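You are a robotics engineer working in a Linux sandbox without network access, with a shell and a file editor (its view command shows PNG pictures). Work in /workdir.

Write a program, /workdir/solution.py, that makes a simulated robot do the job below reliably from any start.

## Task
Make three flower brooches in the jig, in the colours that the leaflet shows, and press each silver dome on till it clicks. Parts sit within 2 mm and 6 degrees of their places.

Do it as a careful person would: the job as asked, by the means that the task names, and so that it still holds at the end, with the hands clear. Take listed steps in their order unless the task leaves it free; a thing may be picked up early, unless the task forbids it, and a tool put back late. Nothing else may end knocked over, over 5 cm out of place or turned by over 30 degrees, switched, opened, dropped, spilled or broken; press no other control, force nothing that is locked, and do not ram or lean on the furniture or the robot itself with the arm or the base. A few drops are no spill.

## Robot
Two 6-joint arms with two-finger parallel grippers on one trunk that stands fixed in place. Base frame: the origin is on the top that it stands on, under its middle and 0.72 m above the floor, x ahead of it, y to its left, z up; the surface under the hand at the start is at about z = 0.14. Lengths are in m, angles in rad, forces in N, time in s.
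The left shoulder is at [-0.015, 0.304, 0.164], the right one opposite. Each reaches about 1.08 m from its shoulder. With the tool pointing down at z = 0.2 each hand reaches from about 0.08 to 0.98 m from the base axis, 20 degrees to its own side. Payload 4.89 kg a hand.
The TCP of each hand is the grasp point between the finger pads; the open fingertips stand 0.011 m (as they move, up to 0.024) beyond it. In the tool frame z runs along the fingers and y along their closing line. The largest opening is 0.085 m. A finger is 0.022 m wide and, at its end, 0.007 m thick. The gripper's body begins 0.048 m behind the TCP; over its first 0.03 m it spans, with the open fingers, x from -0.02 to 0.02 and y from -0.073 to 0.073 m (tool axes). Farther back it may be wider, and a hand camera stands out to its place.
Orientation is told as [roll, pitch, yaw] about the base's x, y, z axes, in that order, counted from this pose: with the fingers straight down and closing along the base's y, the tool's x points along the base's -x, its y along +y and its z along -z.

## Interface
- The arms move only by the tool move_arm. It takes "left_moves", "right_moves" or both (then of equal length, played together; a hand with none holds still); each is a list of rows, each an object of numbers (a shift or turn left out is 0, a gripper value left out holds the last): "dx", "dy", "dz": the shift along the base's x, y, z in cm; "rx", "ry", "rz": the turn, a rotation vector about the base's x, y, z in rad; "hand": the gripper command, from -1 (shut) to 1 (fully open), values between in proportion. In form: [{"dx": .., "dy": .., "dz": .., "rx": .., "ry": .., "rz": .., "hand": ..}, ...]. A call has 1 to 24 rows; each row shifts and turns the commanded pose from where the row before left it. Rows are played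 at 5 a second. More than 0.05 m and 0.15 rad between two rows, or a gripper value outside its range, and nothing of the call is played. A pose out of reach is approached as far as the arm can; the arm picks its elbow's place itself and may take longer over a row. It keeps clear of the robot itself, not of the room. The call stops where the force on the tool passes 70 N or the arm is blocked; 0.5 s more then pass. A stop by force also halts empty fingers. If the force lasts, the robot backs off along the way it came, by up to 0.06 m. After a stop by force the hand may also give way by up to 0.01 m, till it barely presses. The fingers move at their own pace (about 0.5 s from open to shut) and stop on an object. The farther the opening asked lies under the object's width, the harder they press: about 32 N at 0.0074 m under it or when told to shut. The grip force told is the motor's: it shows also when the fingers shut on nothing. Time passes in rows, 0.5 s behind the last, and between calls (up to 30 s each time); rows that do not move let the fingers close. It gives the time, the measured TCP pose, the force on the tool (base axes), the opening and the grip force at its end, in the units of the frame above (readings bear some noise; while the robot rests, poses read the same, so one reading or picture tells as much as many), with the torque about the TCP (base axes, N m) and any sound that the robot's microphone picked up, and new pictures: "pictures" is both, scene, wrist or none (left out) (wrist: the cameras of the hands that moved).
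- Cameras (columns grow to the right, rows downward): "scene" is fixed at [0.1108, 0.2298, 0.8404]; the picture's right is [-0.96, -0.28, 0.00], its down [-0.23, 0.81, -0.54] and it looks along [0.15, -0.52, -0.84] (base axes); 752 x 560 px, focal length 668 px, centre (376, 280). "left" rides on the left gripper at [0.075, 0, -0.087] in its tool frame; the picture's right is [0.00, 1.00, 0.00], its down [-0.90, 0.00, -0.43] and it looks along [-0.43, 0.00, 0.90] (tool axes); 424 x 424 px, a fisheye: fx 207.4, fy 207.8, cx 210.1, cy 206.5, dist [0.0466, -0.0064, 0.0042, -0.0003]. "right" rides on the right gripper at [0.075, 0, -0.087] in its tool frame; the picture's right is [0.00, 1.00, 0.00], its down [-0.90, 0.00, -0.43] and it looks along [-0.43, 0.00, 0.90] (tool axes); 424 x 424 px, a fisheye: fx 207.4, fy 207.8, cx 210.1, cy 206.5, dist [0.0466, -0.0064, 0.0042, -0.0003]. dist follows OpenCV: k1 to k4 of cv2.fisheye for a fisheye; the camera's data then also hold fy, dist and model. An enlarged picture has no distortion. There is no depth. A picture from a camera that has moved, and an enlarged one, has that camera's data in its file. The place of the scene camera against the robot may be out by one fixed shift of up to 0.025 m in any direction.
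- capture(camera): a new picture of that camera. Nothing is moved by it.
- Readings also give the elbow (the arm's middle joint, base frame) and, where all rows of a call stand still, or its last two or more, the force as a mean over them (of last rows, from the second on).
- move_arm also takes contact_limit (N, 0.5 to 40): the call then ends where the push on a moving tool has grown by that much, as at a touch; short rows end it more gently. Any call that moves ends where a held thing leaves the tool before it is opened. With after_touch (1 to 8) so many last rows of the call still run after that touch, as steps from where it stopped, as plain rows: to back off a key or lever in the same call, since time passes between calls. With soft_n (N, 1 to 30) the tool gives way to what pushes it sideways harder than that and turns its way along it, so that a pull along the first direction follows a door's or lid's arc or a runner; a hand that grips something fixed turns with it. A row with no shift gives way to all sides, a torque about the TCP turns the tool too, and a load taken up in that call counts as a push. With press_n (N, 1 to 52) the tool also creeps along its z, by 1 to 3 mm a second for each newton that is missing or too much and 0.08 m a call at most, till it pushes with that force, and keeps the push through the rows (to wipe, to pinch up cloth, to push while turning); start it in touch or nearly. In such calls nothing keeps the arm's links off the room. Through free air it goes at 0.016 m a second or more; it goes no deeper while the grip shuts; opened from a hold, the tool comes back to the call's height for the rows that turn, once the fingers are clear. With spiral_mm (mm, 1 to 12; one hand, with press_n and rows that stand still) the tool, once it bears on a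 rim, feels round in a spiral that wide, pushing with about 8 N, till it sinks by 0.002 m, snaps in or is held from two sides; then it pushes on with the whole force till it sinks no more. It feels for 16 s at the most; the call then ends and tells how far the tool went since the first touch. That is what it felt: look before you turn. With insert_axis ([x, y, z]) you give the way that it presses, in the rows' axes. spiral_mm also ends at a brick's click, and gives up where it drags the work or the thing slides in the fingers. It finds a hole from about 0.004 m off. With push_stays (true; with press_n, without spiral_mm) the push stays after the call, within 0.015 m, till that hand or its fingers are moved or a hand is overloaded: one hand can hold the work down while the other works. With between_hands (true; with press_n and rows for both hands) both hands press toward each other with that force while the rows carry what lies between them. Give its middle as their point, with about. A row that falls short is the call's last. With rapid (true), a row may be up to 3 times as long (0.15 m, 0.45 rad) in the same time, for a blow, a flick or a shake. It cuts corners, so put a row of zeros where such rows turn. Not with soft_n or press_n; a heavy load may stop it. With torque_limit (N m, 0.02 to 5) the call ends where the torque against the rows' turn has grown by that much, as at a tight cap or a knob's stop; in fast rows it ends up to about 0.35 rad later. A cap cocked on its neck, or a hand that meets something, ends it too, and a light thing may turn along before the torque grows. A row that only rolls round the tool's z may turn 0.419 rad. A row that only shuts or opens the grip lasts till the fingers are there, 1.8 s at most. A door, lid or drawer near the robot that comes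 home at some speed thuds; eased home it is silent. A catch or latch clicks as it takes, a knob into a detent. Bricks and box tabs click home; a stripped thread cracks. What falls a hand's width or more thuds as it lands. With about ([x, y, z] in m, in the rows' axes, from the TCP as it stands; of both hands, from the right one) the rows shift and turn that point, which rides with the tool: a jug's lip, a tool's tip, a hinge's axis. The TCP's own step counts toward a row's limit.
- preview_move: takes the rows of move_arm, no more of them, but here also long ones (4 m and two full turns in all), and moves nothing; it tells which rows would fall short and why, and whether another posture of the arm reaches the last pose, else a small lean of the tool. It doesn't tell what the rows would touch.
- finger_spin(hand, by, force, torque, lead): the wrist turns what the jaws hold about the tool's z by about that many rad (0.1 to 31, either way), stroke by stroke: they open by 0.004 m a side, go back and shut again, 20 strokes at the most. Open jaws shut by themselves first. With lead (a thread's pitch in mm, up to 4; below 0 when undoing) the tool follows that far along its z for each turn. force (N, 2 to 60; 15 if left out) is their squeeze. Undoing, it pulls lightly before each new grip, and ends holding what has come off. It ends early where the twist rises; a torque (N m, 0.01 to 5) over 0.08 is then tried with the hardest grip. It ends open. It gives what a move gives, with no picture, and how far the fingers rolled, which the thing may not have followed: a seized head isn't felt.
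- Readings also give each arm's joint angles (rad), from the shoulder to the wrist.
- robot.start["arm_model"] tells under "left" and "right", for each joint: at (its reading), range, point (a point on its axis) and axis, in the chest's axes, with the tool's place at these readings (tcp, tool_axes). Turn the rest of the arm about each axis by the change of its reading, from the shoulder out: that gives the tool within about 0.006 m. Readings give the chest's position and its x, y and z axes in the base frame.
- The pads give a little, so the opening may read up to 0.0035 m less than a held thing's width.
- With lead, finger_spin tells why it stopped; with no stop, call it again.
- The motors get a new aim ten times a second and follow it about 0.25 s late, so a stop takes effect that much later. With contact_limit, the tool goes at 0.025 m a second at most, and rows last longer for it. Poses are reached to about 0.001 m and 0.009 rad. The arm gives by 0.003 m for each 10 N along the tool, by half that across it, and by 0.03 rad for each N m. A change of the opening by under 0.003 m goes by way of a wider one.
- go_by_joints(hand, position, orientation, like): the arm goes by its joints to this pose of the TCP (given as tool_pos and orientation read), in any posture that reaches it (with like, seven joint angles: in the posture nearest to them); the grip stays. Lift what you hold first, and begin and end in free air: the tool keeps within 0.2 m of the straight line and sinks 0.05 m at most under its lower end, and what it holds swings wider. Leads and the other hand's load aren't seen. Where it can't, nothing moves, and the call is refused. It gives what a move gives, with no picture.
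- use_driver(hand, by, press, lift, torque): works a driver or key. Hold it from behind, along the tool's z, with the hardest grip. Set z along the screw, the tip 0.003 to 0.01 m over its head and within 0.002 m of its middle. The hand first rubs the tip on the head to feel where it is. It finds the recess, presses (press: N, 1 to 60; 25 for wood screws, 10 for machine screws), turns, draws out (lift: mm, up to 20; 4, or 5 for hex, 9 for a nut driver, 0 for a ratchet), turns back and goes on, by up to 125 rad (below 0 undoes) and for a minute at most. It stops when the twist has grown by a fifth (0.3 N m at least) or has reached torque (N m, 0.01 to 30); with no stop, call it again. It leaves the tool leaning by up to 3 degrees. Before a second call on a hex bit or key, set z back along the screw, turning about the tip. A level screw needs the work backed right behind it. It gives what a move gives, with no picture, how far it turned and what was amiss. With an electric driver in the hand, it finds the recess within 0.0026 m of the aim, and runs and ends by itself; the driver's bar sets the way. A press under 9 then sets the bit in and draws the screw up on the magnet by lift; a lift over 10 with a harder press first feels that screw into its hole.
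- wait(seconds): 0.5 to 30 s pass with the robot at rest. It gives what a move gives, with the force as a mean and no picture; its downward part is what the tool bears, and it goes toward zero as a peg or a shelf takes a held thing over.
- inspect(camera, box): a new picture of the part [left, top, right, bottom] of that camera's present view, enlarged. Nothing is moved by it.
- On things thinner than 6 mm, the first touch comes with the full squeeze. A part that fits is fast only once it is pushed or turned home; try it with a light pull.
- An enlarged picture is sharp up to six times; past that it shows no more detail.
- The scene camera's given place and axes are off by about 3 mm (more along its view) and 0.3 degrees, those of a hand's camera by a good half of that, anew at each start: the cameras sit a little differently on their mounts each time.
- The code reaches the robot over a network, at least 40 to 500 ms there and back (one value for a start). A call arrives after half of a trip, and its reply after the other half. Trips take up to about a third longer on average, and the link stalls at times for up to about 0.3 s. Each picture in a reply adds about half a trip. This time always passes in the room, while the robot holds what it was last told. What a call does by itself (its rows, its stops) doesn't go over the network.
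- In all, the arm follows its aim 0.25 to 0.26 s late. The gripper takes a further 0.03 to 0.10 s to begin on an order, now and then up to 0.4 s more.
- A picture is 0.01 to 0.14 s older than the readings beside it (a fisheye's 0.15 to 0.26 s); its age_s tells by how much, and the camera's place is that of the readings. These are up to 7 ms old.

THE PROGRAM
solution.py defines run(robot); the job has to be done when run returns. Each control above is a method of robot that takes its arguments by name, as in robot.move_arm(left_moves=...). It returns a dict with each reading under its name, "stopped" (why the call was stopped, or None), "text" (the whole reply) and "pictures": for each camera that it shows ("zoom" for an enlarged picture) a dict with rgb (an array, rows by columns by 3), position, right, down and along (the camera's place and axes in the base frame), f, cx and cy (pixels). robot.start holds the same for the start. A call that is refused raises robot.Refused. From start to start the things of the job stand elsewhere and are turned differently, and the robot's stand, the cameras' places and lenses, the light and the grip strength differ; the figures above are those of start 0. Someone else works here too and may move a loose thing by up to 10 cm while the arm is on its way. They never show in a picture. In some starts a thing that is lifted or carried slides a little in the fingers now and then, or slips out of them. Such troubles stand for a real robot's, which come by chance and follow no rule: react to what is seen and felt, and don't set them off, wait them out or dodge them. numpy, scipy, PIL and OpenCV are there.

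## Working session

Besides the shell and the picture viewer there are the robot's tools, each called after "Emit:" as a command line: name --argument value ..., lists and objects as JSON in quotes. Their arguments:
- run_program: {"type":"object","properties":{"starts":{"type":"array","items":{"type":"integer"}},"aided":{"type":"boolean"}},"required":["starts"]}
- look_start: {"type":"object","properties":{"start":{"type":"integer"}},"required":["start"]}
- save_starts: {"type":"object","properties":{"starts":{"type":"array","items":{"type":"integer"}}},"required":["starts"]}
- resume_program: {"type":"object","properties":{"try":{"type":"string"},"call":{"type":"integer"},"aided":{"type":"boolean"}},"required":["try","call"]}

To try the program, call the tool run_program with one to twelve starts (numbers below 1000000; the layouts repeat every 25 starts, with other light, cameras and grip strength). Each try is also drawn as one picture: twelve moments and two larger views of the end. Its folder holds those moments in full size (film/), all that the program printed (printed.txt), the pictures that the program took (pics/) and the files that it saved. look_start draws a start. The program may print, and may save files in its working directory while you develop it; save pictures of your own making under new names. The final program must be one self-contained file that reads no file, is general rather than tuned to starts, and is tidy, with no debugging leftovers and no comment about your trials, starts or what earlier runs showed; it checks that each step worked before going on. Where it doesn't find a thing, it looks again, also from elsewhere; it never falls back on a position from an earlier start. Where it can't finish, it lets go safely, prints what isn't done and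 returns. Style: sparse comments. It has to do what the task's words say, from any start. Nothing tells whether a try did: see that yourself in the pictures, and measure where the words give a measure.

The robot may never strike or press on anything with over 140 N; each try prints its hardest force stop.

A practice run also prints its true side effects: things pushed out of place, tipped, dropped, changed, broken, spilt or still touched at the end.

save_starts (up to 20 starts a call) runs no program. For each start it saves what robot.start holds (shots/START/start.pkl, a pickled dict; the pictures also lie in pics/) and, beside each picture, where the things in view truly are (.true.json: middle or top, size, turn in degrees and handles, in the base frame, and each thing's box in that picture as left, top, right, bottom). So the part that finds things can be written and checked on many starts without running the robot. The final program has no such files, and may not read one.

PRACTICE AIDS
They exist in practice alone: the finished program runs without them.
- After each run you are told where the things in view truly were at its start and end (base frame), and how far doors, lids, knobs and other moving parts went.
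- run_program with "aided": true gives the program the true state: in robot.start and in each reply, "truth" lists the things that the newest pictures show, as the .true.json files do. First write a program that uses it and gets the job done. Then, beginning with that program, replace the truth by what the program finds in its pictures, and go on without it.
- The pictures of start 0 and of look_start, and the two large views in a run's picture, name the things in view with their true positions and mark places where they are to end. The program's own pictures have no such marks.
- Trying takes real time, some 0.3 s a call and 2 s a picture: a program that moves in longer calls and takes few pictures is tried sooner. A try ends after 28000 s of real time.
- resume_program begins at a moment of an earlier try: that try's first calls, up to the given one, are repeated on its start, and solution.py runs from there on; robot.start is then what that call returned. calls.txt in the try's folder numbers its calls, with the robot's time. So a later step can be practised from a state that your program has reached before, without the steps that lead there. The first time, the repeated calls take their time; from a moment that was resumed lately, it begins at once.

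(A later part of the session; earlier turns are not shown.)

Emit:
run_program --starts '[1,4,6,8,11,12,13,14,16,17,22,20]'

```text
start 1: the program ran to its end; ended at 715 s after 480 calls; force stops 0; side effects: none; picture: runs/015_start1/film.png
truly, at the start (base frame, m): brooch back middle [0.395, -0.241, 0.016], turned -79.0 degrees; large flower button middle [0.376, 0.081, 0.004], turned -106.0 degrees; small flower button middle [0.205, -0.227, 0.004], turned 167.0 degrees; brooch back middle [0.123, -0.163, 0.016], turned -164.0 degrees; large flower button middle [0.285, -0.027, 0.004], turned 168.0 degrees; small flower button middle [0.463, -0.175, 0.004], turned -23.0 degrees; brooch back middle [0.225, -0.302, 0.016], turned 118.0 degrees; large flower button middle [0.148, -0.313, 0.004], turned -86.0 degrees; small flower button middle [0.464, -0.417, 0.004], turned -134.0 degrees; centre dome middle [0.341, -0.055, 0.006], turned -14.0 degrees; centre dome middle [0.219, -0.104, 0.006], turned 164.0 degrees; centre dome middle [0.27, -0.495, 0.006], turned -34.0 degrees; brooch leaflet middle [0.619, -0.131, 0.133], turned -90.0 degrees; thumb nut middle [0.41, 0.15, 0.008], turned 180.0 degrees; press spindle middle [0.425, 0.245, 0.044], turned 180.0 degrees; thumb nut middle [0.335, 0.15, 0.008], turned 180.0 degrees
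truly, at the end (base frame, m): brooch back middle [0.334, -0.28, 0.026], turned -105.0 degrees; large flower button middle [0.334, -0.13, 0.023], turned -162.0 degrees; small flower button middle [0.334, -0.129, 0.031], turned 126.0 degrees; brooch back middle [0.334, -0.13, 0.026], turned 124.0 degrees; large flower button middle [0.333, -0.203, 0.023], turned 125.0 degrees; small flower button middle [0.334, -0.204, 0.031], turned -19.0 degrees; brooch back middle [0.333, -0.205, 0.026], turned 106.0 degrees; large flower button middle [0.334, -0.281, 0.023], turned -90.0 degrees; small flower button middle [0.334, -0.281, 0.031], turned -90.0 degrees; centre dome middle [0.333, -0.205, 0.041], turned -70.0 degrees; centre dome middle [0.334, -0.28, 0.041], turned 105.0 degrees; centre dome middle [0.334, -0.13, 0.041], turned -75.0 degrees; brooch jig middle [0.327, -0.205, 0.008], turned -90.0 degrees; brooch leaflet middle [0.619, -0.131, 0.133], turned -90.0 degrees; press base middle [0.335, 0.375, 0.068], turned -90.0 degrees; press leaflet middle [0.619, 0.395, 0.133], turned -90.0 degrees
calls 480 pics 113 cpu 18 layers [4, 4, 4]

start 4: the program ran to its end; ended at 768 s after 688 calls; force stops 0; side effects: none; picture: runs/015_start4/film.png
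truly, at the start (base frame, m): brooch back middle [0.229, -0.43, 0.016], turned -154.0 degrees; large flower button middle [0.176, -0.503, 0.004], turned -8.0 degrees; small flower button middle [0.125, -0.581, 0.004], turned -47.0 degrees; brooch back middle [0.482, -0.277, 0.016], turned 137.0 degrees; large flower button middle [0.049, -0.236, 0.004], turned 59.0 degrees; small flower button middle [0.455, -0.353, 0.004], turned -76.0 degrees; brooch back middle [0.245, -0.205, 0.016], turned -146.0 degrees; large flower button middle [0.179, -0.275, 0.004], turned -155.0 degrees; small flower button middle [0.451, -0.573, 0.004], turned -72.0 degrees; centre dome middle [0.227, -0.158, 0.006], turned -177.0 degrees; centre dome middle [0.42, -0.412, 0.006], turned -145.0 degrees; centre dome middle [0.413, -0.146, 0.006], turned -54.0 degrees; press spindle middle [0.425, 0.095, 0.044], turned -180.0 degrees; hand vacuum middle [0.63, -0.969, 0.216], turned -86.0 degrees; top chest drawer middle [0.473, -0.97, 0.014], slid to 0.0 (shut 0.0, open 0.313); thumb nut middle [0.41, 0.0, 0.008], turned -180.0 degrees
truly, at the end (base frame, m): brooch back middle [0.334, -0.43, 0.026], turned -146.0 degrees; large flower button middle [0.336, -0.28, 0.023], turned -17.0 degrees; small flower button middle [0.336, -0.28, 0.031], turned -17.0 degrees; brooch back middle [0.333, -0.354, 0.026], turned 123.0 degrees; large flower button middle [0.335, -0.355, 0.023], turned -18.0 degrees; small flower button middle [0.334, -0.355, 0.031], turned -90.0 degrees; brooch back middle [0.334, -0.279, 0.026], turned 168.0 degrees; large flower button middle [0.333, -0.43, 0.023], turned -161.0 degrees; small flower button middle [0.335, -0.43, 0.031], turned -18.0 degrees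; centre dome middle [0.334, -0.279, 0.041], turned 126.0 degrees; centre dome middle [0.334, -0.43, 0.041], turned -144.0 degrees; centre dome middle [0.333, -0.354, 0.041], turned -93.0 degrees; brooch jig middle [0.327, -0.355, 0.008], turned -90.0 degrees; brooch leaflet middle [0.619, -0.355, 0.133], turned -90.0 degrees; press bridge middle [0.42, 0.425, 0.01], turned -90.0 degrees; ram plate middle [0.335, 0.425, 0.006], turned -90.0 degrees
truly, parts that move: top chest drawer slides from 0 (shut) to 313 (open) mm: 0 at the start, 0 to 0 on the way, 0 at the end
calls 688 pics 173 cpu 29 layers [4, 4, 4]

start 6: the program ran to its end; ended at 867 s after 648 calls; force stops 0; side effects: none; picture: runs/015_start6/film.png
truly, at the start (base frame, m): brooch back middle [0.303, -0.083, 0.016], turned 60.0 degrees; large flower button middle [0.432, -0.207, 0.004], turned 81.0 degrees; small flower button middle [0.309, -0.416, 0.004], turned -60.0 degrees; brooch back middle [0.215, -0.453, 0.016], turned 176.0 degrees; large flower button middle [0.438, -0.103, 0.004], turned -122.0 degrees; small flower button middle [0.465, -0.425, 0.004], turned 94.0 degrees; brooch back middle [0.054, -0.162, 0.016], turned 133.0 degrees; large flower button middle [0.315, -0.018, 0.004], turned 83.0 degrees; small flower button middle [0.249, -0.336, 0.004], turned 159.0 degrees; centre dome middle [0.207, -0.095, 0.006], turned 172.0 degrees; centre dome middle [0.361, -0.405, 0.006], turned -112.0 degrees; centre dome middle [0.449, -0.289, 0.006], turned -89.0 degrees; top chest drawer middle [0.473, -0.87, 0.014], slid to 0.0 (shut 0.0, open 0.313); thumb nut middle [0.41, 0.1, 0.008], turned -180.0 degrees; press spindle middle [0.425, 0.195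, 0.044], turned -180.0 degrees; thumb nut middle [0.335, 0.1, 0.008], turned -180.0 degrees
truly, at the end (base frame, m): brooch back middle [0.334, -0.254, 0.026], turned 11.0 degrees; large flower button middle [0.335, -0.179, 0.023], turned 55.0 degrees; small flower button middle [0.335, -0.181, 0.031], turned -17.0 degrees; brooch back middle [0.334, -0.331, 0.026], turned -166.0 degrees; large flower button middle [0.333, -0.255, 0.023], turned -162.0 degrees; small flower button middle [0.334, -0.254, 0.031], turned 126.0 degrees; large flower button middle [0.335, -0.33, 0.023], turned 57.0 degrees; small flower button middle [0.334, -0.33, 0.031], turned 128.0 degrees; centre dome middle [0.335, -0.181, 0.041], turned 107.0 degrees; centre dome middle [0.334, -0.331, 0.041], turned -107.0 degrees; centre dome middle [0.334, -0.254, 0.041], turned -107.0 degrees; brooch jig middle [0.327, -0.255, 0.008], turned -90.0 degrees; brooch leaflet middle [0.621, -0.295, 0.133], turned -90.0 degrees; press bridge middle [0.42, 0.525, 0.01], turned -90.0 degrees; ram plate middle [0.335, 0.525, 0.006], turned -90.0 degrees; die spring middle [0.25, 0.475, 0.026], turned -90.0 degrees
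truly, parts that move: top chest drawer slides from 0 (shut) to 313 (open) mm: 0 at the start, 0 to 0 on the way, 0 at the end
calls 648 pics 120 cpu 18 layers [4, 4, 4]

start 8: the program ran to its end; ended at 627 s after 502 calls; force stops 0; side effects: none; picture: runs/015_start8/film.png
truly, at the start (base frame, m): brooch back middle [0.246, -0.361, 0.016], turned -57.0 degrees; large flower button middle [0.567, -0.018, 0.004], turned 29.0 degrees; small flower button middle [0.3, -0.401, 0.004], turned 0.0 degrees; brooch back middle [0.363, -0.42, 0.016], turned 136.0 degrees; large flower button middle [0.423, -0.133, 0.004], turned -42.0 degrees; small flower button middle [0.219, -0.28, 0.004], turned -176.0 degrees; brooch back middle [0.106, -0.308, 0.016], turned 176.0 degrees; large flower button middle [0.326, -0.012, 0.004], turned -175.0 degrees; small flower button middle [0.213, -0.204, 0.004], turned -159.0 degrees; centre dome middle [0.421, -0.289, 0.006], turned -143.0 degrees; centre dome middle [0.427, -0.21, 0.006], turned -36.0 degrees; centre dome middle [0.104, -0.169, 0.006], turned -7.0 degrees; thumb nut middle [0.41, 0.1, 0.008], turned -180.0 degrees; thumb nut middle [0.335, 0.1, 0.008], turned -180.0 degrees; press spindle middle [0.425, 0.195, 0.044], turned -180.0 degrees; brooch jig middle [0.327, -0.255, 0.008], turned -90.0 degrees
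truly, at the end (base frame, m): brooch back middle [0.334, -0.254, 0.026], turned -78.0 degrees; large flower button middle [0.336, -0.18, 0.023], turned -18.0 degrees; small flower button middle [0.336, -0.18, 0.031], turned -18.0 degrees; brooch back middle [0.334, -0.331, 0.026], turned 136.0 degrees; large flower button middle [0.334, -0.255, 0.023], turned -91.0 degrees; small flower button middle [0.334, -0.254, 0.031], turned -165.0 degrees; brooch back middle [0.335, -0.179, 0.026], turned 146.0 degrees; large flower button middle [0.333, -0.329, 0.023], turned 126.0 degrees; small flower button middle [0.333, -0.33, 0.031], turned 125.0 degrees; centre dome middle [0.334, -0.331, 0.041], turned -163.0 degrees; centre dome middle [0.334, -0.254, 0.041], turned -67.0 degrees; centre dome middle [0.335, -0.179, 0.041], turned -88.0 degrees; brooch jig middle [0.327, -0.255, 0.008], turned -90.0 degrees; brooch leaflet middle [0.616, -0.3, 0.133], turned -92.0 degrees; press bridge middle [0.42, 0.525, 0.01], turned -90.0 degrees; ram plate middle [0.335, 0.525, 0.006], turned -90.0 degrees
calls 502 pics 111 cpu 18 layers [4, 4, 4]

start 11: the program ran to its end; ended at 707 s after 605 calls; force stops 0; side effects: none; picture: runs/015_start11/film.png
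truly, at the start (base frame, m): brooch back middle [0.241, -0.282, 0.016], turned -119.0 degrees; large flower button middle [0.46, -0.113, 0.004], turned -164.0 degrees; small flower button middle [0.413, -0.307, 0.004], turned -83.0 degrees; brooch back middle [0.382, -0.169, 0.016], turned -144.0 degrees; large flower button middle [0.26, -0.169, 0.004], turned -169.0 degrees; small flower button middle [0.25, -0.546, 0.004], turned -151.0 degrees; brooch back middle [0.218, -0.437, 0.016], turned 93.0 degrees; large flower button middle [0.058, -0.253, 0.004], turned 54.0 degrees; small flower button middle [0.447, -0.387, 0.004], turned -99.0 degrees; centre dome middle [0.332, -0.154, 0.006], turned 50.0 degrees; centre dome middle [0.185, -0.508, 0.006], turned -108.0 degrees; centre dome middle [0.348, -0.596, 0.006], turned -21.0 degrees; press spindle middle [0.425, 0.095, 0.044], turned -180.0 degrees; thumb nut middle [0.41, 0.0, 0.008], turned -180.0 degrees; spindle block middle [0.425, 0.095, 0.02], turned -90.0 degrees; thumb nut middle [0.335, 0.0, 0.008], turned -180.0 degrees
truly, at the end (base frame, m): brooch back middle [0.334, -0.28, 0.026], turned -164.0 degrees; large flower button middle [0.333, -0.281, 0.023], turned -162.0 degrees; small flower button middle [0.334, -0.281, 0.031], turned -90.0 degrees; brooch back middle [0.333, -0.355, 0.026], turned 173.0 degrees; large flower button middle [0.333, -0.354, 0.023], turned 123.0 degrees; small flower button middle [0.334, -0.356, 0.031], turned -93.0 degrees; brooch back middle [0.334, -0.429, 0.026], turned 101.0 degrees; large flower button middle [0.334, -0.43, 0.023], turned -89.0 degrees; small flower button middle [0.335, -0.43, 0.031], turned -89.0 degrees; centre dome middle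 [0.333, -0.355, 0.041], turned 6.0 degrees; centre dome middle [0.334, -0.429, 0.041], turned -74.0 degrees; centre dome middle [0.334, -0.28, 0.041], turned 20.0 degrees; brooch jig middle [0.327, -0.355, 0.008], turned -90.0 degrees; brooch leaflet middle [0.628, -0.35, 0.133], turned -89.0 degrees; press bridge middle [0.42, 0.425, 0.01], turned -90.0 degrees; ram plate middle [0.335, 0.425, 0.006], turned -90.0 degrees
calls 605 pics 167 cpu 29 layers [4, 4, 4]

start 12: the program ran to its end; ended at 594 s after 498 calls; force stops 0; side effects: none; picture: runs/015_start12/film.png
truly, at the start (base frame, m): brooch back middle [0.292, -0.068, 0.016], turned 42.0 degrees; large flower button middle [0.433, -0.189, 0.004], turned 127.0 degrees; small flower button middle [0.185, -0.433, 0.004], turned 49.0 degrees; brooch back middle [0.088, -0.306, 0.016], turned 15.0 degrees; large flower button middle [0.394, 0.003, 0.004], turned -123.0 degrees; small flower button middle [0.405, -0.381, 0.004], turned 178.0 degrees; brooch back middle [0.427, -0.276, 0.016], turned 80.0 degrees; large flower button middle [0.473, -0.002, 0.004], turned -84.0 degrees; small flower button middle [0.206, -0.22, 0.004], turned -96.0 degrees; centre dome middle [0.368, -0.461, 0.006], turned 155.0 degrees; centre dome middle [0.268, -0.521, 0.006], turned -21.0 degrees; centre dome middle [0.262, -0.21, 0.006], turned 109.0 degrees; brooch leaflet middle [0.619, -0.255, 0.133], turned -90.0 degrees; press spindle middle [0.425, 0.195, 0.044], turned -180.0 degrees; thumb nut middle [0.41, 0.1, 0.008], turned -180.0 degrees; top chest drawer middle [0.473, -0.87, 0.014], slid to 0.0 (shut 0.0, open 0.313)
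truly, at the end (base frame, m): brooch back middle [0.335, -0.255, 0.026], turned -13.0 degrees; large flower button middle [0.335, -0.18, 0.023], turned 55.0 degrees; small flower button middle [0.335, -0.18, 0.031], turned 55.0 degrees; large flower button middle [0.333, -0.255, 0.023], turned -162.0 degrees; small flower button middle [0.334, -0.254, 0.031], turned 126.0 degrees; brooch back middle [0.335, -0.331, 0.026], turned 59.0 degrees; large flower button middle [0.333, -0.331, 0.023], turned -160.0 degrees; small flower button middle [0.334, -0.331, 0.031], turned -162.0 degrees; centre dome middle [0.335, -0.255, 0.041], turned 163.0 degrees; centre dome middle [0.334, -0.18, 0.041], turned -49.0 degrees; centre dome middle [0.335, -0.331, 0.041], turned 95.0 degrees; brooch jig middle [0.327, -0.255, 0.008], turned -90.0 degrees; brooch leaflet middle [0.634, -0.258, 0.133], turned -87.0 degrees; press bridge middle [0.42, 0.525, 0.01], turned -90.0 degrees; ram plate middle [0.335, 0.525, 0.006], turned -90.0 degrees; die spring middle [0.25, 0.475, 0.026], turned -90.0 degrees
truly, parts that move: top chest drawer slides from 0 (shut) to 313 (open) mm: 0 at the start, 0 to 0 on the way, 0 at the end
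calls 498 pics 116 cpu 18 layers [4, 4, 4]

start 13: the program ran to its end; ended at 860 s after 622 calls; force stops 0; side effects: none; picture: runs/015_start13/film.png
truly, at the start (base frame, m): brooch back middle [0.251, -0.322, 0.016], turned -79.0 degrees; large flower button middle [0.431, -0.191, 0.004], turned -4.0 degrees; small flower button middle [0.118, -0.214, 0.004], turned 64.0 degrees; brooch back middle [0.082, -0.314, 0.016], turned 162.0 degrees; large flower button middle [0.184, 0.028, 0.004], turned -110.0 degrees; small flower button middle [0.316, -0.49, 0.004], turned 85.0 degrees; brooch back middle [0.371, -0.412, 0.016], turned 17.0 degrees; large flower button middle [0.284, -0.026, 0.004], turned 136.0 degrees; small flower button middle [0.179, -0.51, 0.004], turned -127.0 degrees; centre dome middle [0.239, -0.229, 0.006], turned 60.0 degrees; centre dome middle [0.17, -0.231, 0.006], turned -76.0 degrees; centre dome middle [0.485, -0.036, 0.006], turned -2.0 degrees; top chest drawer middle [0.473, -0.87, 0.014], slid to 0.0 (shut 0.0, open 0.313); thumb nut middle [0.41, 0.1, 0.008], turned -180.0 degrees; thumb nut middle [0.335, 0.1, 0.008], turned -180.0 degrees; hand vacuum middle [0.63, -0.869, 0.216], turned -86.0 degrees
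truly, at the end (base frame, m): brooch back middle [0.335, -0.255, 0.026], turned -104.0 degrees; large flower button middle [0.336, -0.181, 0.023], turned -19.0 degrees; small flower button middle [0.335, -0.181, 0.031], turned -90.0 degrees; brooch back middle [0.334, -0.181, 0.026], turned 128.0 degrees; large flower button middle [0.334, -0.255, 0.023], turned -163.0 degrees; small flower button middle [0.334, -0.254, 0.031], turned 125.0 degrees; brooch back middle [0.333, -0.33, 0.026], turned 14.0 degrees; large flower button middle [0.333, -0.329, 0.023], turned 125.0 degrees; small flower button middle [0.334, -0.33, 0.031], turned -91.0 degrees; centre dome middle [0.333, -0.33, 0.041], turned 10.0 degrees; centre dome middle [0.335, -0.255, 0.041], turned -138.0 degrees; centre dome middle [0.334, -0.181, 0.041], turned -12.0 degrees; brooch jig middle [0.327, -0.255, 0.008], turned -90.0 degrees; brooch leaflet middle [0.626, -0.25, 0.133], turned -91.0 degrees; press bridge middle [0.42, 0.525, 0.01], turned -90.0 degrees; ram plate middle [0.335, 0.525, 0.006], turned -90.0 degrees
truly, parts that move: top chest drawer slides from 0 (shut) to 313 (open) mm: 0 at the start, 0 to 0 on the way, 0 at the end
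calls 622 pics 124 cpu 19 layers [4, 4, 4]

start 14: the program ran to its end; ended at 819 s after 602 calls; force stops 0; side effects: none; picture: runs/015_start14/film.png
truly, at the start (base frame, m): brooch back middle [0.182, -0.262, 0.016], turned -26.0 degrees; large flower button middle [0.465, -0.105, 0.004], turned -49.0 degrees; small flower button middle [0.181, -0.336, 0.004], turned 71.0 degrees; brooch back middle [0.259, -0.042, 0.016], turned 177.0 degrees; large flower button middle [0.479, -0.324, 0.004], turned -140.0 degrees; small flower button middle [0.209, -0.2, 0.004], turned 28.0 degrees; brooch back middle [0.464, -0.24, 0.016], turned 141.0 degrees; large flower button middle [0.127, -0.184, 0.004], turned -176.0 degrees; small flower button middle [0.363, -0.462, 0.004], turned 40.0 degrees; centre dome middle [0.227, -0.141, 0.006], turned 130.0 degrees; centre dome middle [0.325, -0.024, 0.006], turned 40.0 degrees; centre dome middle [0.191, -0.53, 0.006], turned -115.0 degrees; thumb nut middle [0.41, 0.1, 0.008], turned 180.0 degrees; thumb nut middle [0.335, 0.1, 0.008], turned 180.0 degrees; press spindle middle [0.425, 0.195, 0.044], turned 180.0 degrees; brooch leaflet middle [0.629, -0.313, 0.133], turned -89.0 degrees
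truly, at the end (base frame, m): brooch back middle [0.335, -0.18, 0.026], turned -80.0 degrees; large flower button middle [0.336, -0.18, 0.023], turned -18.0 degrees; small flower button middle [0.335, -0.179, 0.031], turned 54.0 degrees; brooch back middle [0.335, -0.256, 0.026], turned 122.0 degrees; large flower button middle [0.334, -0.257, 0.023], turned -162.0 degrees; small flower button middle [0.335, -0.256, 0.031], turned 51.0 degrees; brooch back middle [0.334, -0.33, 0.026], turned 125.0 degrees; large flower button middle [0.334, -0.33, 0.023], turned 125.0 degrees; small flower button middle [0.334, -0.33, 0.031], turned 53.0 degrees; centre dome middle [0.334, -0.33, 0.041], turned 72.0 degrees; centre dome middle [0.335, -0.256, 0.041], turned -16.0 degrees; centre dome middle [0.335, -0.18, 0.041], turned -139.0 degrees; brooch jig middle [0.327, -0.255, 0.008], turned -90.0 degrees; press bridge middle [0.42, 0.525, 0.01], turned -90.0 degrees; ram plate middle [0.335, 0.525, 0.006], turned -90.0 degrees; die spring middle [0.25, 0.475, 0.026], turned -90.0 degrees
calls 602 pics 124 cpu 20 layers [4, 4, 4]

start 16: the program ran to its end; ended at 1024 s after 738 calls; force stops 0; side effects: none; picture: runs/015_start16/film.png
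truly, at the start (base frame, m): brooch back middle [0.172, -0.146, 0.016], turned -96.0 degrees; large flower button middle [0.346, -0.079, 0.004], turned -158.0 degrees; small flower button middle [0.246, -0.493, 0.004], turned -169.0 degrees; brooch back middle [0.484, -0.313, 0.016], turned 113.0 degrees; large flower button middle [0.46, -0.037, 0.004], turned -180.0 degrees; small flower button middle [0.161, -0.479, 0.004], turned 139.0 degrees; brooch back middle [0.338, -0.402, 0.016], turned -142.0 degrees; large flower button middle [0.234, -0.129, 0.004], turned 65.0 degrees; small flower button middle [0.198, -0.301, 0.004], turned 34.0 degrees; centre dome middle [0.391, -0.355, 0.006], turned -48.0 degrees; centre dome middle [0.422, -0.146, 0.006], turned -115.0 degrees; centre dome middle [0.18, -0.351, 0.006], turned -116.0 degrees; thumb nut middle [0.41, 0.1, 0.008], turned 180.0 degrees; press spindle middle [0.425, 0.195, 0.044], turned 180.0 degrees; thumb nut middle [0.335, 0.1, 0.008], turned 180.0 degrees; brooch leaflet middle [0.619, -0.255, 0.133], turned -90.0 degrees
truly, at the end (base frame, m): brooch back middle [0.335, -0.179, 0.026], turned -168.0 degrees; large flower button middle [0.334, -0.178, 0.023], turned 128.0 degrees; small flower button middle [0.334, -0.179, 0.031], turned -160.0 degrees; brooch back middle [0.333, -0.254, 0.026], turned 107.0 degrees; large flower button middle [0.332, -0.255, 0.023], turned -163.0 degrees; small flower button middle [0.333, -0.254, 0.031], turned 125.0 degrees; brooch back middle [0.333, -0.33, 0.026], turned -148.0 degrees; large flower button middle [0.334, -0.33, 0.023], turned -18.0 degrees; small flower button middle [0.334, -0.33, 0.031], turned -18.0 degrees; centre dome middle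 [0.333, -0.33, 0.041], turned -62.0 degrees; centre dome middle [0.333, -0.254, 0.041], turned -151.0 degrees; centre dome middle [0.335, -0.179, 0.041], turned -147.0 degrees; brooch jig middle [0.327, -0.255, 0.008], turned -90.0 degrees; brooch leaflet middle [0.622, -0.256, 0.133], turned -89.0 degrees; press bridge middle [0.42, 0.525, 0.01], turned -90.0 degrees; ram plate middle [0.335, 0.525, 0.006], turned -90.0 degrees
calls 738 pics 132 cpu 20 layers [4, 4, 4]

start 17: the program ran to its end; ended at 854 s after 531 calls; force stops 0; side effects: none; picture: runs/015_start17/film.png
truly, at the start (base frame, m): brooch back middle [0.221, -0.431, 0.016], turned 37.0 degrees; large flower button middle [0.406, -0.15, 0.004], turned -118.0 degrees; small flower button middle [0.418, -0.489, 0.004], turned 179.0 degrees; brooch back middle [0.105, -0.277, 0.016], turned -112.0 degrees; large flower button middle [0.178, -0.216, 0.004], turned 44.0 degrees; small flower button middle [0.464, -0.272, 0.004], turned 129.0 degrees; brooch back middle [0.475, -0.446, 0.016], turned 160.0 degrees; large flower button middle [0.308, -0.12, 0.004], turned 55.0 degrees; small flower button middle [0.132, -0.507, 0.004], turned -96.0 degrees; centre dome middle [0.484, -0.188, 0.006], turned -54.0 degrees; centre dome middle [0.19, -0.549, 0.006], turned -31.0 degrees; centre dome middle [0.262, -0.502, 0.006], turned -4.0 degrees; press spindle middle [0.425, 0.095, 0.044], turned -180.0 degrees; thumb nut middle [0.41, 0.0, 0.008], turned -180.0 degrees; spindle block middle [0.425, 0.095, 0.02], turned -90.0 degrees; thumb nut middle [0.335, 0.0, 0.008], turned -180.0 degrees
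truly, at the end (base frame, m): brooch back middle [0.333, -0.429, 0.026], turned 35.0 degrees; large flower button middle [0.333, -0.281, 0.023], turned -163.0 degrees; small flower button middle [0.333, -0.281, 0.031], turned -163.0 degrees; brooch back middle [0.334, -0.28, 0.026], turned 169.0 degrees; large flower button middle [0.336, -0.355, 0.023], turned -20.0 degrees; small flower button middle [0.334, -0.354, 0.031], turned 124.0 degrees; brooch back middle [0.335, -0.355, 0.026], turned 166.0 degrees; large flower button middle [0.334, -0.428, 0.023], turned 53.0 degrees; small flower button middle [0.334, -0.43, 0.031], turned -19.0 degrees; centre dome middle [0.335, -0.355, 0.041], turned -70.0 degrees; centre dome middle [0.334, -0.28, 0.041], turned 10.0 degrees; centre dome middle [0.333, -0.429, 0.041], turned 11.0 degrees; brooch jig middle [0.327, -0.355, 0.008], turned -90.0 degrees; brooch leaflet middle [0.626, -0.357, 0.133], turned -91.0 degrees; press bridge middle [0.42, 0.425, 0.01], turned -90.0 degrees; ram plate middle [0.335, 0.425, 0.006], turned -90.0 degrees
calls 531 pics 122 cpu 19 layers [4, 4, 4]

start 22: the program ran to its end; ended at 1130 s after 856 calls; force stops 0; side effects: none; picture: runs/015_start22/film.png
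truly, at the start (base frame, m): brooch back middle [0.408, -0.268, 0.016], turned 22.0 degrees; large flower button middle [0.138, -0.297, 0.004], turned -91.0 degrees; small flower button middle [0.182, -0.579, 0.004], turned -134.0 degrees; brooch back middle [0.47, -0.228, 0.016], turned 98.0 degrees; large flower button middle [0.366, -0.088, 0.004], turned 4.0 degrees; small flower button middle [0.372, -0.634, 0.004], turned -98.0 degrees; brooch back middle [0.27, -0.524, 0.016], turned -87.0 degrees; large flower button middle [0.199, -0.092, 0.004], turned 128.0 degrees; small flower button middle [0.238, -0.34, 0.004], turned -4.0 degrees; centre dome middle [0.198, -0.26, 0.006], turned 170.0 degrees; centre dome middle [0.306, -0.614, 0.006], turned -69.0 degrees; centre dome middle [0.19, -0.412, 0.006], turned 56.0 degrees; press spindle middle [0.425, 0.095, 0.044], turned 180.0 degrees; thumb nut middle [0.41, 0.0, 0.008], turned 180.0 degrees; spindle block middle [0.425, 0.095, 0.02], turned -90.0 degrees; thumb nut middle [0.335, 0.0, 0.008], turned 180.0 degrees
truly, at the end (base frame, m): brooch back middle [0.332, -0.355, 0.026], turned -10.0 degrees; large flower button middle [0.333, -0.281, 0.023], turned -160.0 degrees; small flower button middle [0.334, -0.281, 0.038], turned -90.0 degrees; brooch back middle [0.334, -0.28, 0.026], turned 78.0 degrees; large flower button middle [0.333, -0.355, 0.023], turned -19.0 degrees; small flower button middle [0.332, -0.356, 0.031], turned -91.0 degrees; brooch back middle [0.333, -0.43, 0.026], turned -56.0 degrees; large flower button middle [0.334, -0.429, 0.023], turned 56.0 degrees; small flower button middle [0.334, -0.28, 0.031], turned -18.0 degrees; centre dome middle [0.241, -0.189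, 0.006], turned 170.0 degrees; centre dome middle [0.306, -0.614, 0.006], turned -69.0 degrees; centre dome middle [0.332, -0.355, 0.041], turned 47.0 degrees; brooch jig middle [0.326, -0.355, 0.008], turned -90.0 degrees; brooch leaflet middle [0.637, -0.342, 0.133], turned -87.0 degrees; press bridge middle [0.42, 0.425, 0.01], turned -90.0 degrees; ram plate middle [0.335, 0.425, 0.006], turned -90.0 degrees
Brooch 1 is not done: no yellow small flower was found.
Brooch 3 is not done: no white small flower was found.
calls 856 pics 254 cpu 47 layers [2, 4, 2]

start 20: the program ran to its end; ended at 687 s after 467 calls; force stops 0; side effects: none; picture: runs/015_start20/film.png
truly, at the start (base frame, m): brooch back middle [0.344, -0.404, 0.016], turned 78.0 degrees; large flower button middle [0.236, 0.021, 0.004], turned -42.0 degrees; small flower button middle [0.254, -0.496, 0.004], turned -4.0 degrees; brooch back middle [0.208, -0.191, 0.016], turned 25.0 degrees; large flower button middle [0.313, 0.028, 0.004], turned 94.0 degrees; small flower button middle [0.428, -0.118, 0.004], turned -157.0 degrees; brooch back middle [0.235, -0.438, 0.016], turned 21.0 degrees; large flower button middle [0.416, -0.303, 0.004], turned 119.0 degrees; small flower button middle [0.452, -0.377, 0.004], turned -13.0 degrees; centre dome middle [0.221, -0.245, 0.006], turned 163.0 degrees; centre dome middle [0.177, -0.127, 0.006], turned -23.0 degrees; centre dome middle [0.333, -0.078, 0.006], turned 107.0 degrees; thumb nut middle [0.41, 0.1, 0.008], turned 180.0 degrees; thumb nut middle [0.335, 0.1, 0.008], turned 180.0 degrees; press spindle middle [0.425, 0.195, 0.044], turned 180.0 degrees; brooch leaflet middle [0.619, -0.255, 0.133],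 turned -90.0 degrees
truly, at the end (base frame, m): brooch back middle [0.334, -0.33, 0.026], turned -14.0 degrees; large flower button middle [0.333, -0.181, 0.023], turned -91.0 degrees; small flower button middle [0.334, -0.179, 0.031], turned 53.0 degrees; brooch back middle [0.333, -0.256, 0.026], turned -33.0 degrees; large flower button middle [0.334, -0.255, 0.023], turned 54.0 degrees; small flower button middle [0.332, -0.255, 0.031], turned 126.0 degrees; brooch back middle [0.334, -0.18, 0.026], turned 33.0 degrees; large flower button middle [0.333, -0.329, 0.023], turned 126.0 degrees; small flower button middle [0.335, -0.33, 0.031], turned -18.0 degrees; centre dome middle [0.334, -0.33, 0.041], turned 108.0 degrees; centre dome middle [0.334, -0.18, 0.041], turned -93.0 degrees; centre dome middle [0.333, -0.256, 0.041], turned 56.0 degrees; brooch jig middle [0.327, -0.255, 0.008], turned -90.0 degrees; brooch leaflet middle [0.619, -0.255, 0.133], turned -90.0 degrees; press bridge middle [0.42, 0.525, 0.01], turned -90.0 degrees; ram plate middle [0.335, 0.525, 0.006], turned -90.0 degrees
calls 467 pics 115 cpu 18 layers [4, 4, 4]
```

```bash
cd /workdir; cat > ev.sh <<'E'
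#!/bin/bash
for d in runs/$1*; do echo "== $d"; awk '/=====/{cur=$(NF-2)" "$(NF-1)" "$NF} /> find_jig/{f=1} f&&/FAIL|LOST|BLOCKED|> pinch|> press|> straighten|> scan|Traceback|spiral|since the first/{ $2="";print "  ["cur"]",$0}' $d/out.txt | cut -c1-130 | sed 's/===== //' | head -${2:-14}; done
E
chmod +x ev.sh; ./ev.sh 015
```

```text
== runs/015_start1
  [back 1] 123.9  < pick_up FAIL
  [back 1] 130.2  > scan ([226.9, -302.0], 0.2)
  [back 1] 132.6  < pick_up FAIL
== runs/015_start11
  [back 0] 125.9  < fit FAIL
  [back 0] 167.2  < fit FAIL
  [large flower 0] 298.5  > scan ([430.0, -250.0], 0.27)
  [large flower 0] 301.5  > scan ([430.0, 20.0], 0.27)
  [large flower 0] 305.1  > scan ([160.0, 0.0], 0.27)
  [large flower 0] 311.1  > scan ([160.0, -270.0], 0.27)
  [large flower 0] 314.7  > scan ([170.0, -550.0], 0.27)
  [large flower 0] 318.5  > scan ([430.0, -520.0], 0.27)
  [large flower 0] 322.4  > scan ([300.0, -400.0], 0.27)
  [large flower 0] 326.5  > scan ([320.0, -650.0], 0.27)
  [large flower 0] 330.0  > scan ([500.0, -400.0], 0.27)
  [large flower 0] 333.8  > scan ([500.0, -120.0], 0.27)
  [large flower 0] 339.1  > scan ([320.0, 100.0], 0.27)
  [large flower 0] 343.8  > scan ([80.0, -100.0], 0.27)
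== runs/015_start12
  [large flower 1] 272.4  < pick_up FAIL
  [large flower 1] 281.8  > scan ([394.4, 4.7], 0.2)
  [large flower 1] 284.6  < pick_up FAIL
== runs/015_start13
  [back 2] 196.6  < pick_up FAIL
  [back 2] 271.7  < fit FAIL
  [back 2] 322.3  < fit FAIL
  [small flower 2] 631.5  < pick_up FAIL
  [small flower 2] 640.9  > scan ([117.1, -215.9], 0.2)
  [small flower 2] 643.6  < pick_up FAIL
  [small flower 2] 660.6  < pick_up FAIL
  [small flower 2] 666.8  > scan ([77.9, -160.4], 0.2)
  [small flower 2] 671.5  < pick_up FAIL
== runs/015_start14
  [back 0] 111.2  < fit FAIL
  [back 1] 232.7  < fit FAIL
  [large flower 0] 355.8  < pick_up FAIL
  [large flower 0] 366.3  > scan ([127.8, -185.2], 0.2)
  [large flower 0] 370.2  < pick_up FAIL
  [small flower 1] 570.8  < pick_up FAIL
  [small flower 1] 576.9  > scan ([207.3, -201.3], 0.2)
  [small flower 1] 580.6  < pick_up FAIL
  [dome 1] 734.4  > straighten 3.609138198721787
== runs/015_start16
  [back 2] 222.7  < fit FAIL
  [back 2] 282.6  < fit FAIL
  [back 2] 340.7  < fit FAIL
  [back 2] 399.7  < fit FAIL
  [back 2] 460.6  < fit FAIL
  [back 2] 520.3  < fit FAIL
  [small flower 0] 727.6  < set_down LOST [346.0, -440.0, 79.9]
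  [small flower 0] 730.0  > scan ([346.0, -440.0], 0.2)
== runs/015_start17
  [back 0] 171.3  < fit FAIL
  [back 2] 283.5  < pick_up LOST [125.8, -250.8, 93.1]
  [back 2] 286.3  > scan ([125.8, -250.8], 0.2)
== runs/015_start20
  [back 0] 87.6  < fit LOST [332.1, -331.0, 89.8]
  [back 0] 89.8  > pinch_post
  [back 0] 101.8  < sits FAIL
  [back 0] 103.1  > scan ([332.3, -330.5], 0.2)
  [small flower 2] 473.6  < pick_up FAIL
  [small flower 2] 485.1  > scan ([252.2, -495.8], 0.2)
  [small flower 2] 487.1  < pick_up FAIL
  [dome 0] 593.6  > straighten -4.2193737059823535
== runs/015_start22
  [back 0] 148.4  < fit FAIL
  [back 1] 234.2  < fit FAIL
  [back 1] 291.5  < fit FAIL
  [back 1] 350.1  < fit FAIL
  [large flower 0] 524.5  ! fit [333.1, -430.6, 45.9] [-1.2, 1.1, 5.6] 0.0478 ['the right tool went since the first touch: [-0.001
  [small flower 0] 669.7  > scan ([430.0, -250.0], 0.27)
  [small flower 0] 673.2  > scan ([430.0, 20.0], 0.27)
  [small flower 0] 677.1  > scan ([160.0, 0.0], 0.27)
  [small flower 0] 686.3  > scan ([160.0, -270.0], 0.27)
  [small flower 0] 690.4  > scan ([170.0, -550.0], 0.27)
  [small flower 0] 694.7  > scan ([430.0, -520.0], 0.27)
  [small flower 0] 698.2  > scan ([300.0, -400.0], 0.27)
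  [small flower 0] 703.3  > scan ([320.0, -650.0], 0.27)
  [small flower 0] 706.4  > scan ([500.0, -400.0], 0.27)
== runs/015_start4
  [back 0] 114.1  < fit FAIL
  [back 2] 222.3  < fit FAIL
  [back 2] 272.8  < fit FAIL
  [large flower 1] 384.1  > scan ([430.0, -250.0], 0.27)
  [large flower 1] 388.3  > scan ([430.0, 20.0], 0.27)
  [large flower 1] 391.1  > scan ([160.0, 0.0], 0.27)
  [large flower 1] 395.8  > scan ([160.0, -270.0], 0.27)
  [large flower 1] 398.8  > scan ([170.0, -550.0], 0.27)
  [large flower 1] 401.7  > scan ([430.0, -520.0], 0.27)
  [large flower 1] 405.5  > scan ([300.0, -400.0], 0.27)
  [large flower 1] 409.1  > scan ([320.0, -650.0], 0.27)
  [large flower 1] 412.7  > scan ([500.0, -400.0], 0.27)
  [large flower 1] 416.2  > scan ([500.0, -120.0], 0.27)
  [large flower 1] 420.6  > scan ([320.0, 100.0], 0.27)
== runs/015_start6
  [back 1] 179.4  < fit FAIL
  [back 1] 239.9  < fit FAIL
  [back 2] 383.5  < fit FAIL
  [small flower 2] 687.4  < pick_up FAIL
  [small flower 2] 727.0  > straighten -4.647796896850637
  [small flower 2] 740.4  > straighten 5.749173643548369
== runs/015_start8
```

```bash
cd /workdir && awk '/===== back 2/{f=1} f' runs/015_start16/out.txt | cut -c1-150 | head -36; n=$(awk '/===== back 2/{f=1} f&&/> fit/{print substr($2,2); exit}' runs/015_start16/out.txt); awk -v n=$n '$1>n && $1<n+32' runs/015_start16/moves.txt | cut -c1-200
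```

```text
 159.2 c134 > add ===== back 2
 159.2 c134 > pick_up ('back', '', [170.1, -144.3, 0.0], 'd0.297')
 168.3 c139   fit pick_up #60 back  s0.58 at [172.5, -144.7, 0.0] d [2.4, -0.4, 0.0] 
 168.3 c139 > seize (68, 0, [172.5, -144.7, 35.1], 'crowd 0.00')
 175.6 c144   fit seize #61 back  s0.41 at [172.3, -144.8, 0.0] d [-0.2, -0.1, 0.0] 
 175.6 c144 < seize (True, [172.2, -144.6, 35.8], 0.0062, [0.1, 0.0, 35.8])
 178.3 c146 > fit 
 182.1 c149   jig [-1.1, -0.9] s0.56
 191.2 c156     ! <genexpr> [333.2, -180.1, 51.2] [0.7, 0.2, 0.0] 0.0062 []
 198.9 c162     ! <genexpr> [334.0, -179.4, 49.3] [-0.7, -2.0, -0.4] 0.0062 []
 204.3 c166     ! go [333.9, -179.5, 50.4] [0.6, 0.4, 0.8] 0.0062 []
 205.8 c167     ! <genexpr> [333.9, -179.5, 50.4] [0.4, -0.1, -0.1] 0.0062 []
 211.8 c173     ! <genexpr> [332.4, -180.0, 51.6] [-0.4, 0.5, 0.2] 0.0062 []
 218.2 c179     ! <genexpr> [333.7, -179.8, 50.9] [1.4, -0.5, -0.7] 0.0062 []
 220.4 c180     ! <genexpr> [333.7, -179.8, 50.9] [1.5, -0.8, 0.6] 0.0062 []
 222.7 c181 < fit FAIL
 222.7 c181 > set_down 
 228.3 c184     ! <genexpr> [170.3, -50.5, 35.5] [0.2, -0.2, -0.3] 0.0062 []
 231.2 c184   let go at [170.4, -50.4, -0.3] [0.2, -0.2, -0.3]
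 233.9 c186 > pick_up ('back', '', [170.4, -50.4, -0.0], 'd0.386')
 236.4 c190   fit pick_up #63 back  s0.59 at [170.1, -49.8, 0.0] d [-0.3, 0.6, 0.0] 
 236.4 c190 > seize (73, 0, [170.1, -49.8, 35.1], 'crowd 0.00')
 243.9 c195   fit seize #64 back  s0.42 at [170.3, -50.1, 0.0] d [0.2, -0.3, 0.0] 
 243.9 c195 < seize (True, [170.4, -49.5, 35.4], 0.0061, [0.2, 0.0, 35.4])
 245.6 c196 > fit 
 249.6 c199   jig [-1.0, -0.4] s0.59
 258.9 c206     ! <genexpr> [333.7, -179.9, 51.0] [-0.3, 0.3, 0.3] 0.0061 []
 265.9 c211     ! <genexpr> [334.3, -179.1, 50.5] [0.9, 0.3, -0.3] 0.0061 []
 269.3 c213     ! <genexpr> [334.1, -179.1, 50.8] [0.9, 0.2, 1.0] 0.0061 []
 272.3 c215     ! <genexpr> [334.0, -179.4, 51.0] [1.1, 0.5, 0.2] 0.0061 []
 277.9 c220     ! <genexpr> [334.4, -179.1, 50.6] [-0.3, -0.1, -0.7] 0.0061 []
 279.9 c221     ! <genexpr> [334.5, -179.2, 50.5] [-0.4, -0.6, -0.6] 0.0061 []
 282.6 c222 < fit FAIL
 282.6 c222 > set_down 
 288.2 c225     ! <genexpr> [169.2, -49.6, 38.8] [-0.3, 0.0, 0.1] 0.0061 []
 290.4 c225   let go at [169.1, -49.8, 3.4] [-0.3, 0.0, 0.1]
147 go fit 10 [334.8, -179.8, 91.4] [-0.005, -0.003, -0.017] [0.1, 0.2, -0.4] 0.0062 
148 go fit 1 [334.8, -177.7, 60.4] [0.002, 0.006, -0.016] [0.2, 0.2, -0.8] 0.0062 
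150 go fit 15 [333.0, -179.9, 55.5] [0.003, -0.002, -0.016] [0.4, -0.3, -0.1] 0.0062 
151 go settle 1 [334.0, -179.7, 55.2] [-0.005, -0.005, -0.007] [-0.4, -0.3, -0.4] 0.0062 
152 go settle 1 [334.2, -179.7, 55.2] [0.002, 0.005, -0.016] [-0.2, 0.3, -0.2] 0.0062 
153 go settle 1 [333.0, -179.9, 56.3] [0.002, 0.005, -0.016] [-0.6, 0.1, 0.4] 0.0062 
154 go settle 1 [333.4, -180.0, 54.4] [-0.005, -0.003, -0.007] [0.0, 0.9, -0.8] 0.0062 
155 go settle 1 [333.4, -179.8, 56.2] [0.004, -0.002, -0.016] [-0.7, 0.0, -0.2] 0.0062 
156 <genexpr> shift 17 [333.2, -180.1, 51.2] [0.004, -0.002, -0.016] [0.7, 0.2, 0.0] 0.0062 stopped in row 11 (right hand): the force on the tool changed by as much as was asked; the commanded pose no
157 go settle 1 [333.0, -178.8, 53.2] [0.004, -0.002, -0.016] [-0.9, 0.6, -0.8] 0.0062 
158 go settle 1 [334.5, -179.6, 53.3] [-0.007, 0.004, -0.007] [0.4, 0.3, 0.4] 0.0062 
159 go settle 1 [333.4, -180.8, 52.2] [0.003, -0.002, -0.015] [0.6, 0.5, -0.5] 0.0062 
160 go settle 1 [333.2, -179.7, 51.9] [0.003, -0.002, -0.015] [-1.0, 0.0, 0.7] 0.0062 
161 go settle 1 [334.0, -179.8, 52.7] [-0.003, 0.002, -0.009] [0.4, -0.2, -0.6] 0.0062 
162 <genexpr> shift 10 [334.0, -179.4, 49.3] [-0.005, 0.002, -0.009] [-0.7, -2.0, -0.4] 0.0062 stopped in row 9 (right hand): the force on the tool changed by as much as was asked; the commanded pose 
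163 go settle 1 [334.2, -179.1, 50.7] [-0.003, 0.002, -0.009] [-0.6, -1.5, 0.6] 0.0062 
164 go settle 1 [333.8, -180.6, 51.3] [0.005, 0.004, -0.017] [0.3, -0.7, -0.6] 0.0062 
165 go settle 1 [333.8, -180.4, 51.4] [-0.002, -0.007, -0.017] [0.3, 0.2, -0.2] 0.0062 
166 go settle 1 [333.9, -179.5, 50.4] [-0.002, -0.002, -0.011] [0.6, 0.4, 0.8] 0.0062 stopped in row 1 (right hand): the force on the tool changed by as much as was asked; the commanded pose now lies 
167 <genexpr> shift 8 [333.9, -179.5, 50.4] [-0.002, -0.002, -0.009] [0.4, -0.1, -0.1] 0.0062 stopped in row 2 (right hand): the force on the tool changed by as much as was asked; the commanded pose n
168 go settle 1 [332.7, -179.5, 52.3] [0.005, 0.0, -0.017] [0.1, 0.8, 0.3] 0.0062 
169 go settle 1 [333.5, -179.4, 52.3] [0.003, 0.0, -0.016] [0.5, 0.3, -0.8] 0.0062 
170 go settle 1 [333.9, -180.8, 51.3] [-0.005, -0.002, -0.007] [-0.2, 1.1, 0.4] 0.0062 
171 go settle 1 [333.6, -179.7, 52.7] [0.004, 0.0, -0.016] [0.4, 0.4, 0.0] 0.0062 
172 go settle 1 [332.4, -180.0, 51.6] [-0.007, -0.002, -0.014] [0.8, -0.1, 0.2] 0.0062 
173 <genexpr> shift 8 [332.4, -180.0, 51.6] [-0.005, -0.002, -0.016] [-0.4, 0.5, 0.2] 0.0062 stopped in row 3 (right hand): the force on the tool changed by as much as was asked; the commanded pose no
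174 go settle 1 [334.7, -179.6, 52.9] [0.0, 0.005, -0.01] [-0.4, -0.8, -0.5] 0.0062 
175 go settle 1 [332.9, -179.9, 53.0] [0.0, -0.004, -0.009] [0.1, -0.1, -0.7] 0.0062 
176 go settle 1 [334.1, -179.6, 52.8] [0.0, 0.005, -0.017] [0.1, -0.2, -0.2] 0.0062 
177 go settle 1 [334.0, -179.9, 53.7] [0.0, -0.003, -0.011] [0.2, -0.3, 0.1] 0.0062 
```

```bash
cd /workdir && grep -E "^.{12} +id .*-> .|find_jig \(|read_leaflet \[" runs/015_start22/out.txt | cut -c1-220 | head -16; awk '/===== small flower 0/{f=1} /===== dome/{f=0} f' runs/015_start22/out.txt | grep -v -E "scan|-> ?$|->$" | cut -c1-170 | head -60
```

```text
   8.0 c11   id #8 [241.0, -338.0] [0.25, 0.19, 0.83, 0.42] -> small flower white
  25.5 c26   id #21 [199.0, -92.0] [0.29, 0.84, 0.38, 0.44] -> large flower green
  25.5 c28   id #23 [257.0, 92.0] [0.47, 0.24, 0.35, 0.23] -> back 
  31.0 c32   id #26 [138.0, -296.0] [0.43, 0.82, 0.31, 0.39] -> large flower pink
  31.0 c33   id #27 [190.0, -413.0] [0.21, 0.11, 0.23, 0.7] -> dome 
  31.0 c35   id #29 [193.0, -265.0] [0.3, 0.13, 0.18, 0.68] -> dome 
  36.5 c38   id #31 [182.0, -578.0] [0.19, 0.17, 0.9, 0.29] -> small flower white
  36.5 c39   id #32 [270.0, -524.0] [0.69, 0.12, 0.22, 0.26] -> back 
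  36.5 c40   id #33 [306.0, -614.0] [0.27, 0.08, 0.2, 0.61] -> dome 
  42.6 c44   id #36 [373.0, -633.0] [0.28, 0.22, 0.85, 0.46] -> small flower red
  68.0 c62 < find_jig (True, [326.6, -356.1, 0.0], np.float64(-0.002), [-0.2, -0.1, -0.3, -0.7, -2.9, -0.4], ['b', 'b', 'b', 'b', 'd', 'd', 'd', 'lg', 'lo', 'lp', 'sr', 'sw', 'sw'])
  71.7 c67 < read_leaflet [('green', 0.8, 0.79), ('yellow', 0.7, 0.79), ('orange', 0.4, 0.8), ('red', 0.7, 0.74), ('pink', 0.4, 0.79), ('white', -0.2, 0.89)]
 669.7 c485 > add ===== small flower 0
 737.5 c567 > add ===== small flower 1
 737.5 c567 > pick_up ('small flower', 'red', [372.7, -633.1, 0.0], 'd0.379')
 749.4 c572   fit pick_up #161 small flower red s0.80 at [372.2, -634.0, 0.0] d [-0.5, -0.9, 0.0] yaw -8.3
 749.4 c572 > seize (280, 0, [371.2, -634.2, 23.9], 'crowd 1.80')
 749.4 c573     ! go [371.3, -634.0, 56.2] [0.2, 0.2, -0.7] 0.0496 []
 752.8 c573 < seize (False, [371.3, -634.0, 56.2], 0.0496, '')
 754.8 c574 < pick_up FAIL
 754.8 c574 > pick_up ('small flower', 'red', [372.2, -634.0, 0.0], 'd0.379')
 761.4 c579   fit pick_up #162 small flower red s0.79 at [372.1, -634.2, 0.0] d [-0.1, -0.2, 0.0] yaw -8.3
 761.4 c579 > seize (280, 0, [371.1, -634.4, 23.9], 'crowd 1.80')
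 761.4 c580     ! go [372.0, -635.1, 56.7] [0.8, 0.8, 1.1] 0.0496 []
 764.6 c580 < seize (False, [372.0, -635.1, 56.7], 0.0496, '')
 766.6 c581 < pick_up FAIL
 766.6 c581 > pick_up ('small flower', 'red', [372.1, -634.2, 0.0], 'd0.379')
 778.6 c586   fit pick_up #163 small flower red s0.80 at [372.7, -634.1, 0.0] d [0.6, 0.1, 0.0] yaw -8.3
 778.6 c586 > seize (46, 45, [380.9, -625.7, 24.9], 'crowd 0.39')
 786.6 c591   fit seize #164 small flower red s0.71 at [372.5, -635.1, 0.0] d [-0.2, -1.0, 0.0] yaw -8.3
 786.6 c591 < seize (True, [380.6, -626.0, 25.1], 0.0348, [-9.0, -0.5, 26.4])
 790.3 c593 > set_down 
 795.0 c596     ! <genexpr> [422.2, -519.0, 25.0] [0.7, -0.5, 0.4] 0.0348 ['the right wrist leant on something, up to 4 N']
 798.0 c596   let go at [409.9, -519.8, -0.1] [0.7, -0.5, 0.4]
 799.2 c598     ! go [466.9, -518.7, 80.8] [0.2, 0.4, -0.4] 0.0471 ['the right wrist leant on something, up to 50 N', 'stops so far: 1', 'stopped in row 4 (right hand): t
 801.0 c598 > pick_up ('small flower', 'red', [409.9, -519.8, -0.0], 'd0.364')
 804.5 c602   fit pick_up #165 small flower red s0.80 at [409.9, -520.1, 0.0] d [0.0, -0.3, 0.0] yaw 19.4
 804.5 c602 > seize (343, 0, [410.2, -519.1, 23.9], 'crowd 0.00')
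 811.9 c607   fit seize #166 small flower red s0.69 at [409.7, -520.8, 0.0] d [-0.2, -0.7, 0.0] yaw 18.9
 811.9 c607 < seize (True, [409.8, -519.5, 24.0], 0.0335, [-0.2, -1.3, 24.0])
 813.8 c608 > fit 
 817.0 c611   jig [-0.5, -0.5] s0.42
 817.0 c611   fit track #167 small flower red s0.61 at [333.3, -356.0, 47.6] d [-0.2, -0.3, -1.5] yaw 1.4
 823.2 c615     ! <genexpr> [331.7, -356.3, 53.4] [0.0, 0.6, 0.4] 0.0335 ['stops so far: 1']
 828.4 c617   let go at [333.5, -356.8, 27.0] [-1.0, -0.4, 0.6]
 829.5 c618 > sits 
 832.5 c621   jig [-0.8, -0.2] s0.65
 832.5 c621   fit sits #168 small flower red s0.72 at [332.4, -357.0, 26.8] d [-0.4, -0.7, 0.0] yaw -0.9
 832.5 c621   fit sits #168 large flower orange s0.77 at [332.4, -356.9, 18.5] d [-0.4, -0.6, 0.0] yaw -1.0
 832.5 c621   fit sits #168 small flower red s0.72 at [332.4, -357.0, 26.8] d [-0.4, -0.7, 0.0] yaw -0.9
 832.5 c621 > add ===== small flower 2
 832.5 c621 > pick_up ('small flower', 'white', [238.1, -339.3, 0.0], 'd0.196')
 836.5 c625   fit pick_up #169 small flower white s0.79 at [237.8, -340.3, 0.0] d [-0.3, -1.0, 0.0] yaw 13.4
 836.5 c625 > seize (391, 25, [234.8, -342.1, 26.3], 'crowd 0.00')
 846.1 c632   fit seize #170 small flower yellow s0.70 at [238.0, -341.4, 0.0] d [0.2, -1.1, 0.0] yaw 13.4
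 846.1 c632 < seize (True, [235.3, -342.3, 26.1], 0.0348, [-13.7, -0.7, 22.4])
 847.9 c633 > set_down 
 852.4 c636     ! <genexpr> [248.4, -193.4, 25.9] [0.0, 0.3, 0.0] 0.0348 ['stops so far: 1']
 855.2 c636   let go at [250.1, -191.1, -0.2] [0.0, 0.3, 0.0]
 857.9 c638 > pick_up ('small flower', 'white', [250.1, -191.1, -0.0], 'd0.298')
 861.5 c642   fit pick_up #171 small flower white s0.79 at [249.1, -191.5, 0.0] d [-1.0, -0.4, 0.0] yaw -21.7
 861.5 c642 > seize (410, 0, [249.9, -192.1, 23.9], 'crowd 0.00')
 868.7 c647   fit seize #172 small flower yellow s0.66 at [249.7, -191.8, 0.0] d [0.6, -0.3, 0.0] yaw -22.6
 868.7 c647 < seize (True, [250.1, -191.9, 24.1], 0.0334, [0.1, 0.5, 24.1])
 870.6 c648 > fit 
 873.9 c651   jig [0.0, -0.2] s0.49
 873.9 c651   fit track #173 small flower yellow s0.58 at [333.5, -281.9, 51.3] d [0.0, -0.5, 1.9] yaw 0.0
 884.1 c659     ! <genexpr> [333.8, -282.3, 50.9] [0.9, -0.2, 0.7] 0.0334 ['stops so far: 1']
 889.4 c661   let go at [333.5, -280.6, 28.1] [0.1, 0.0, -0.6]
 890.5 c662 > sits 
 892.7 c665   jig [-0.4, -0.1] s0.61
 892.7 c665   fit sits #174 small flower yellow s0.85 at [333.8, -281.2, 26.8] d [0.5, 0.0, 0.0] yaw 0.0
```

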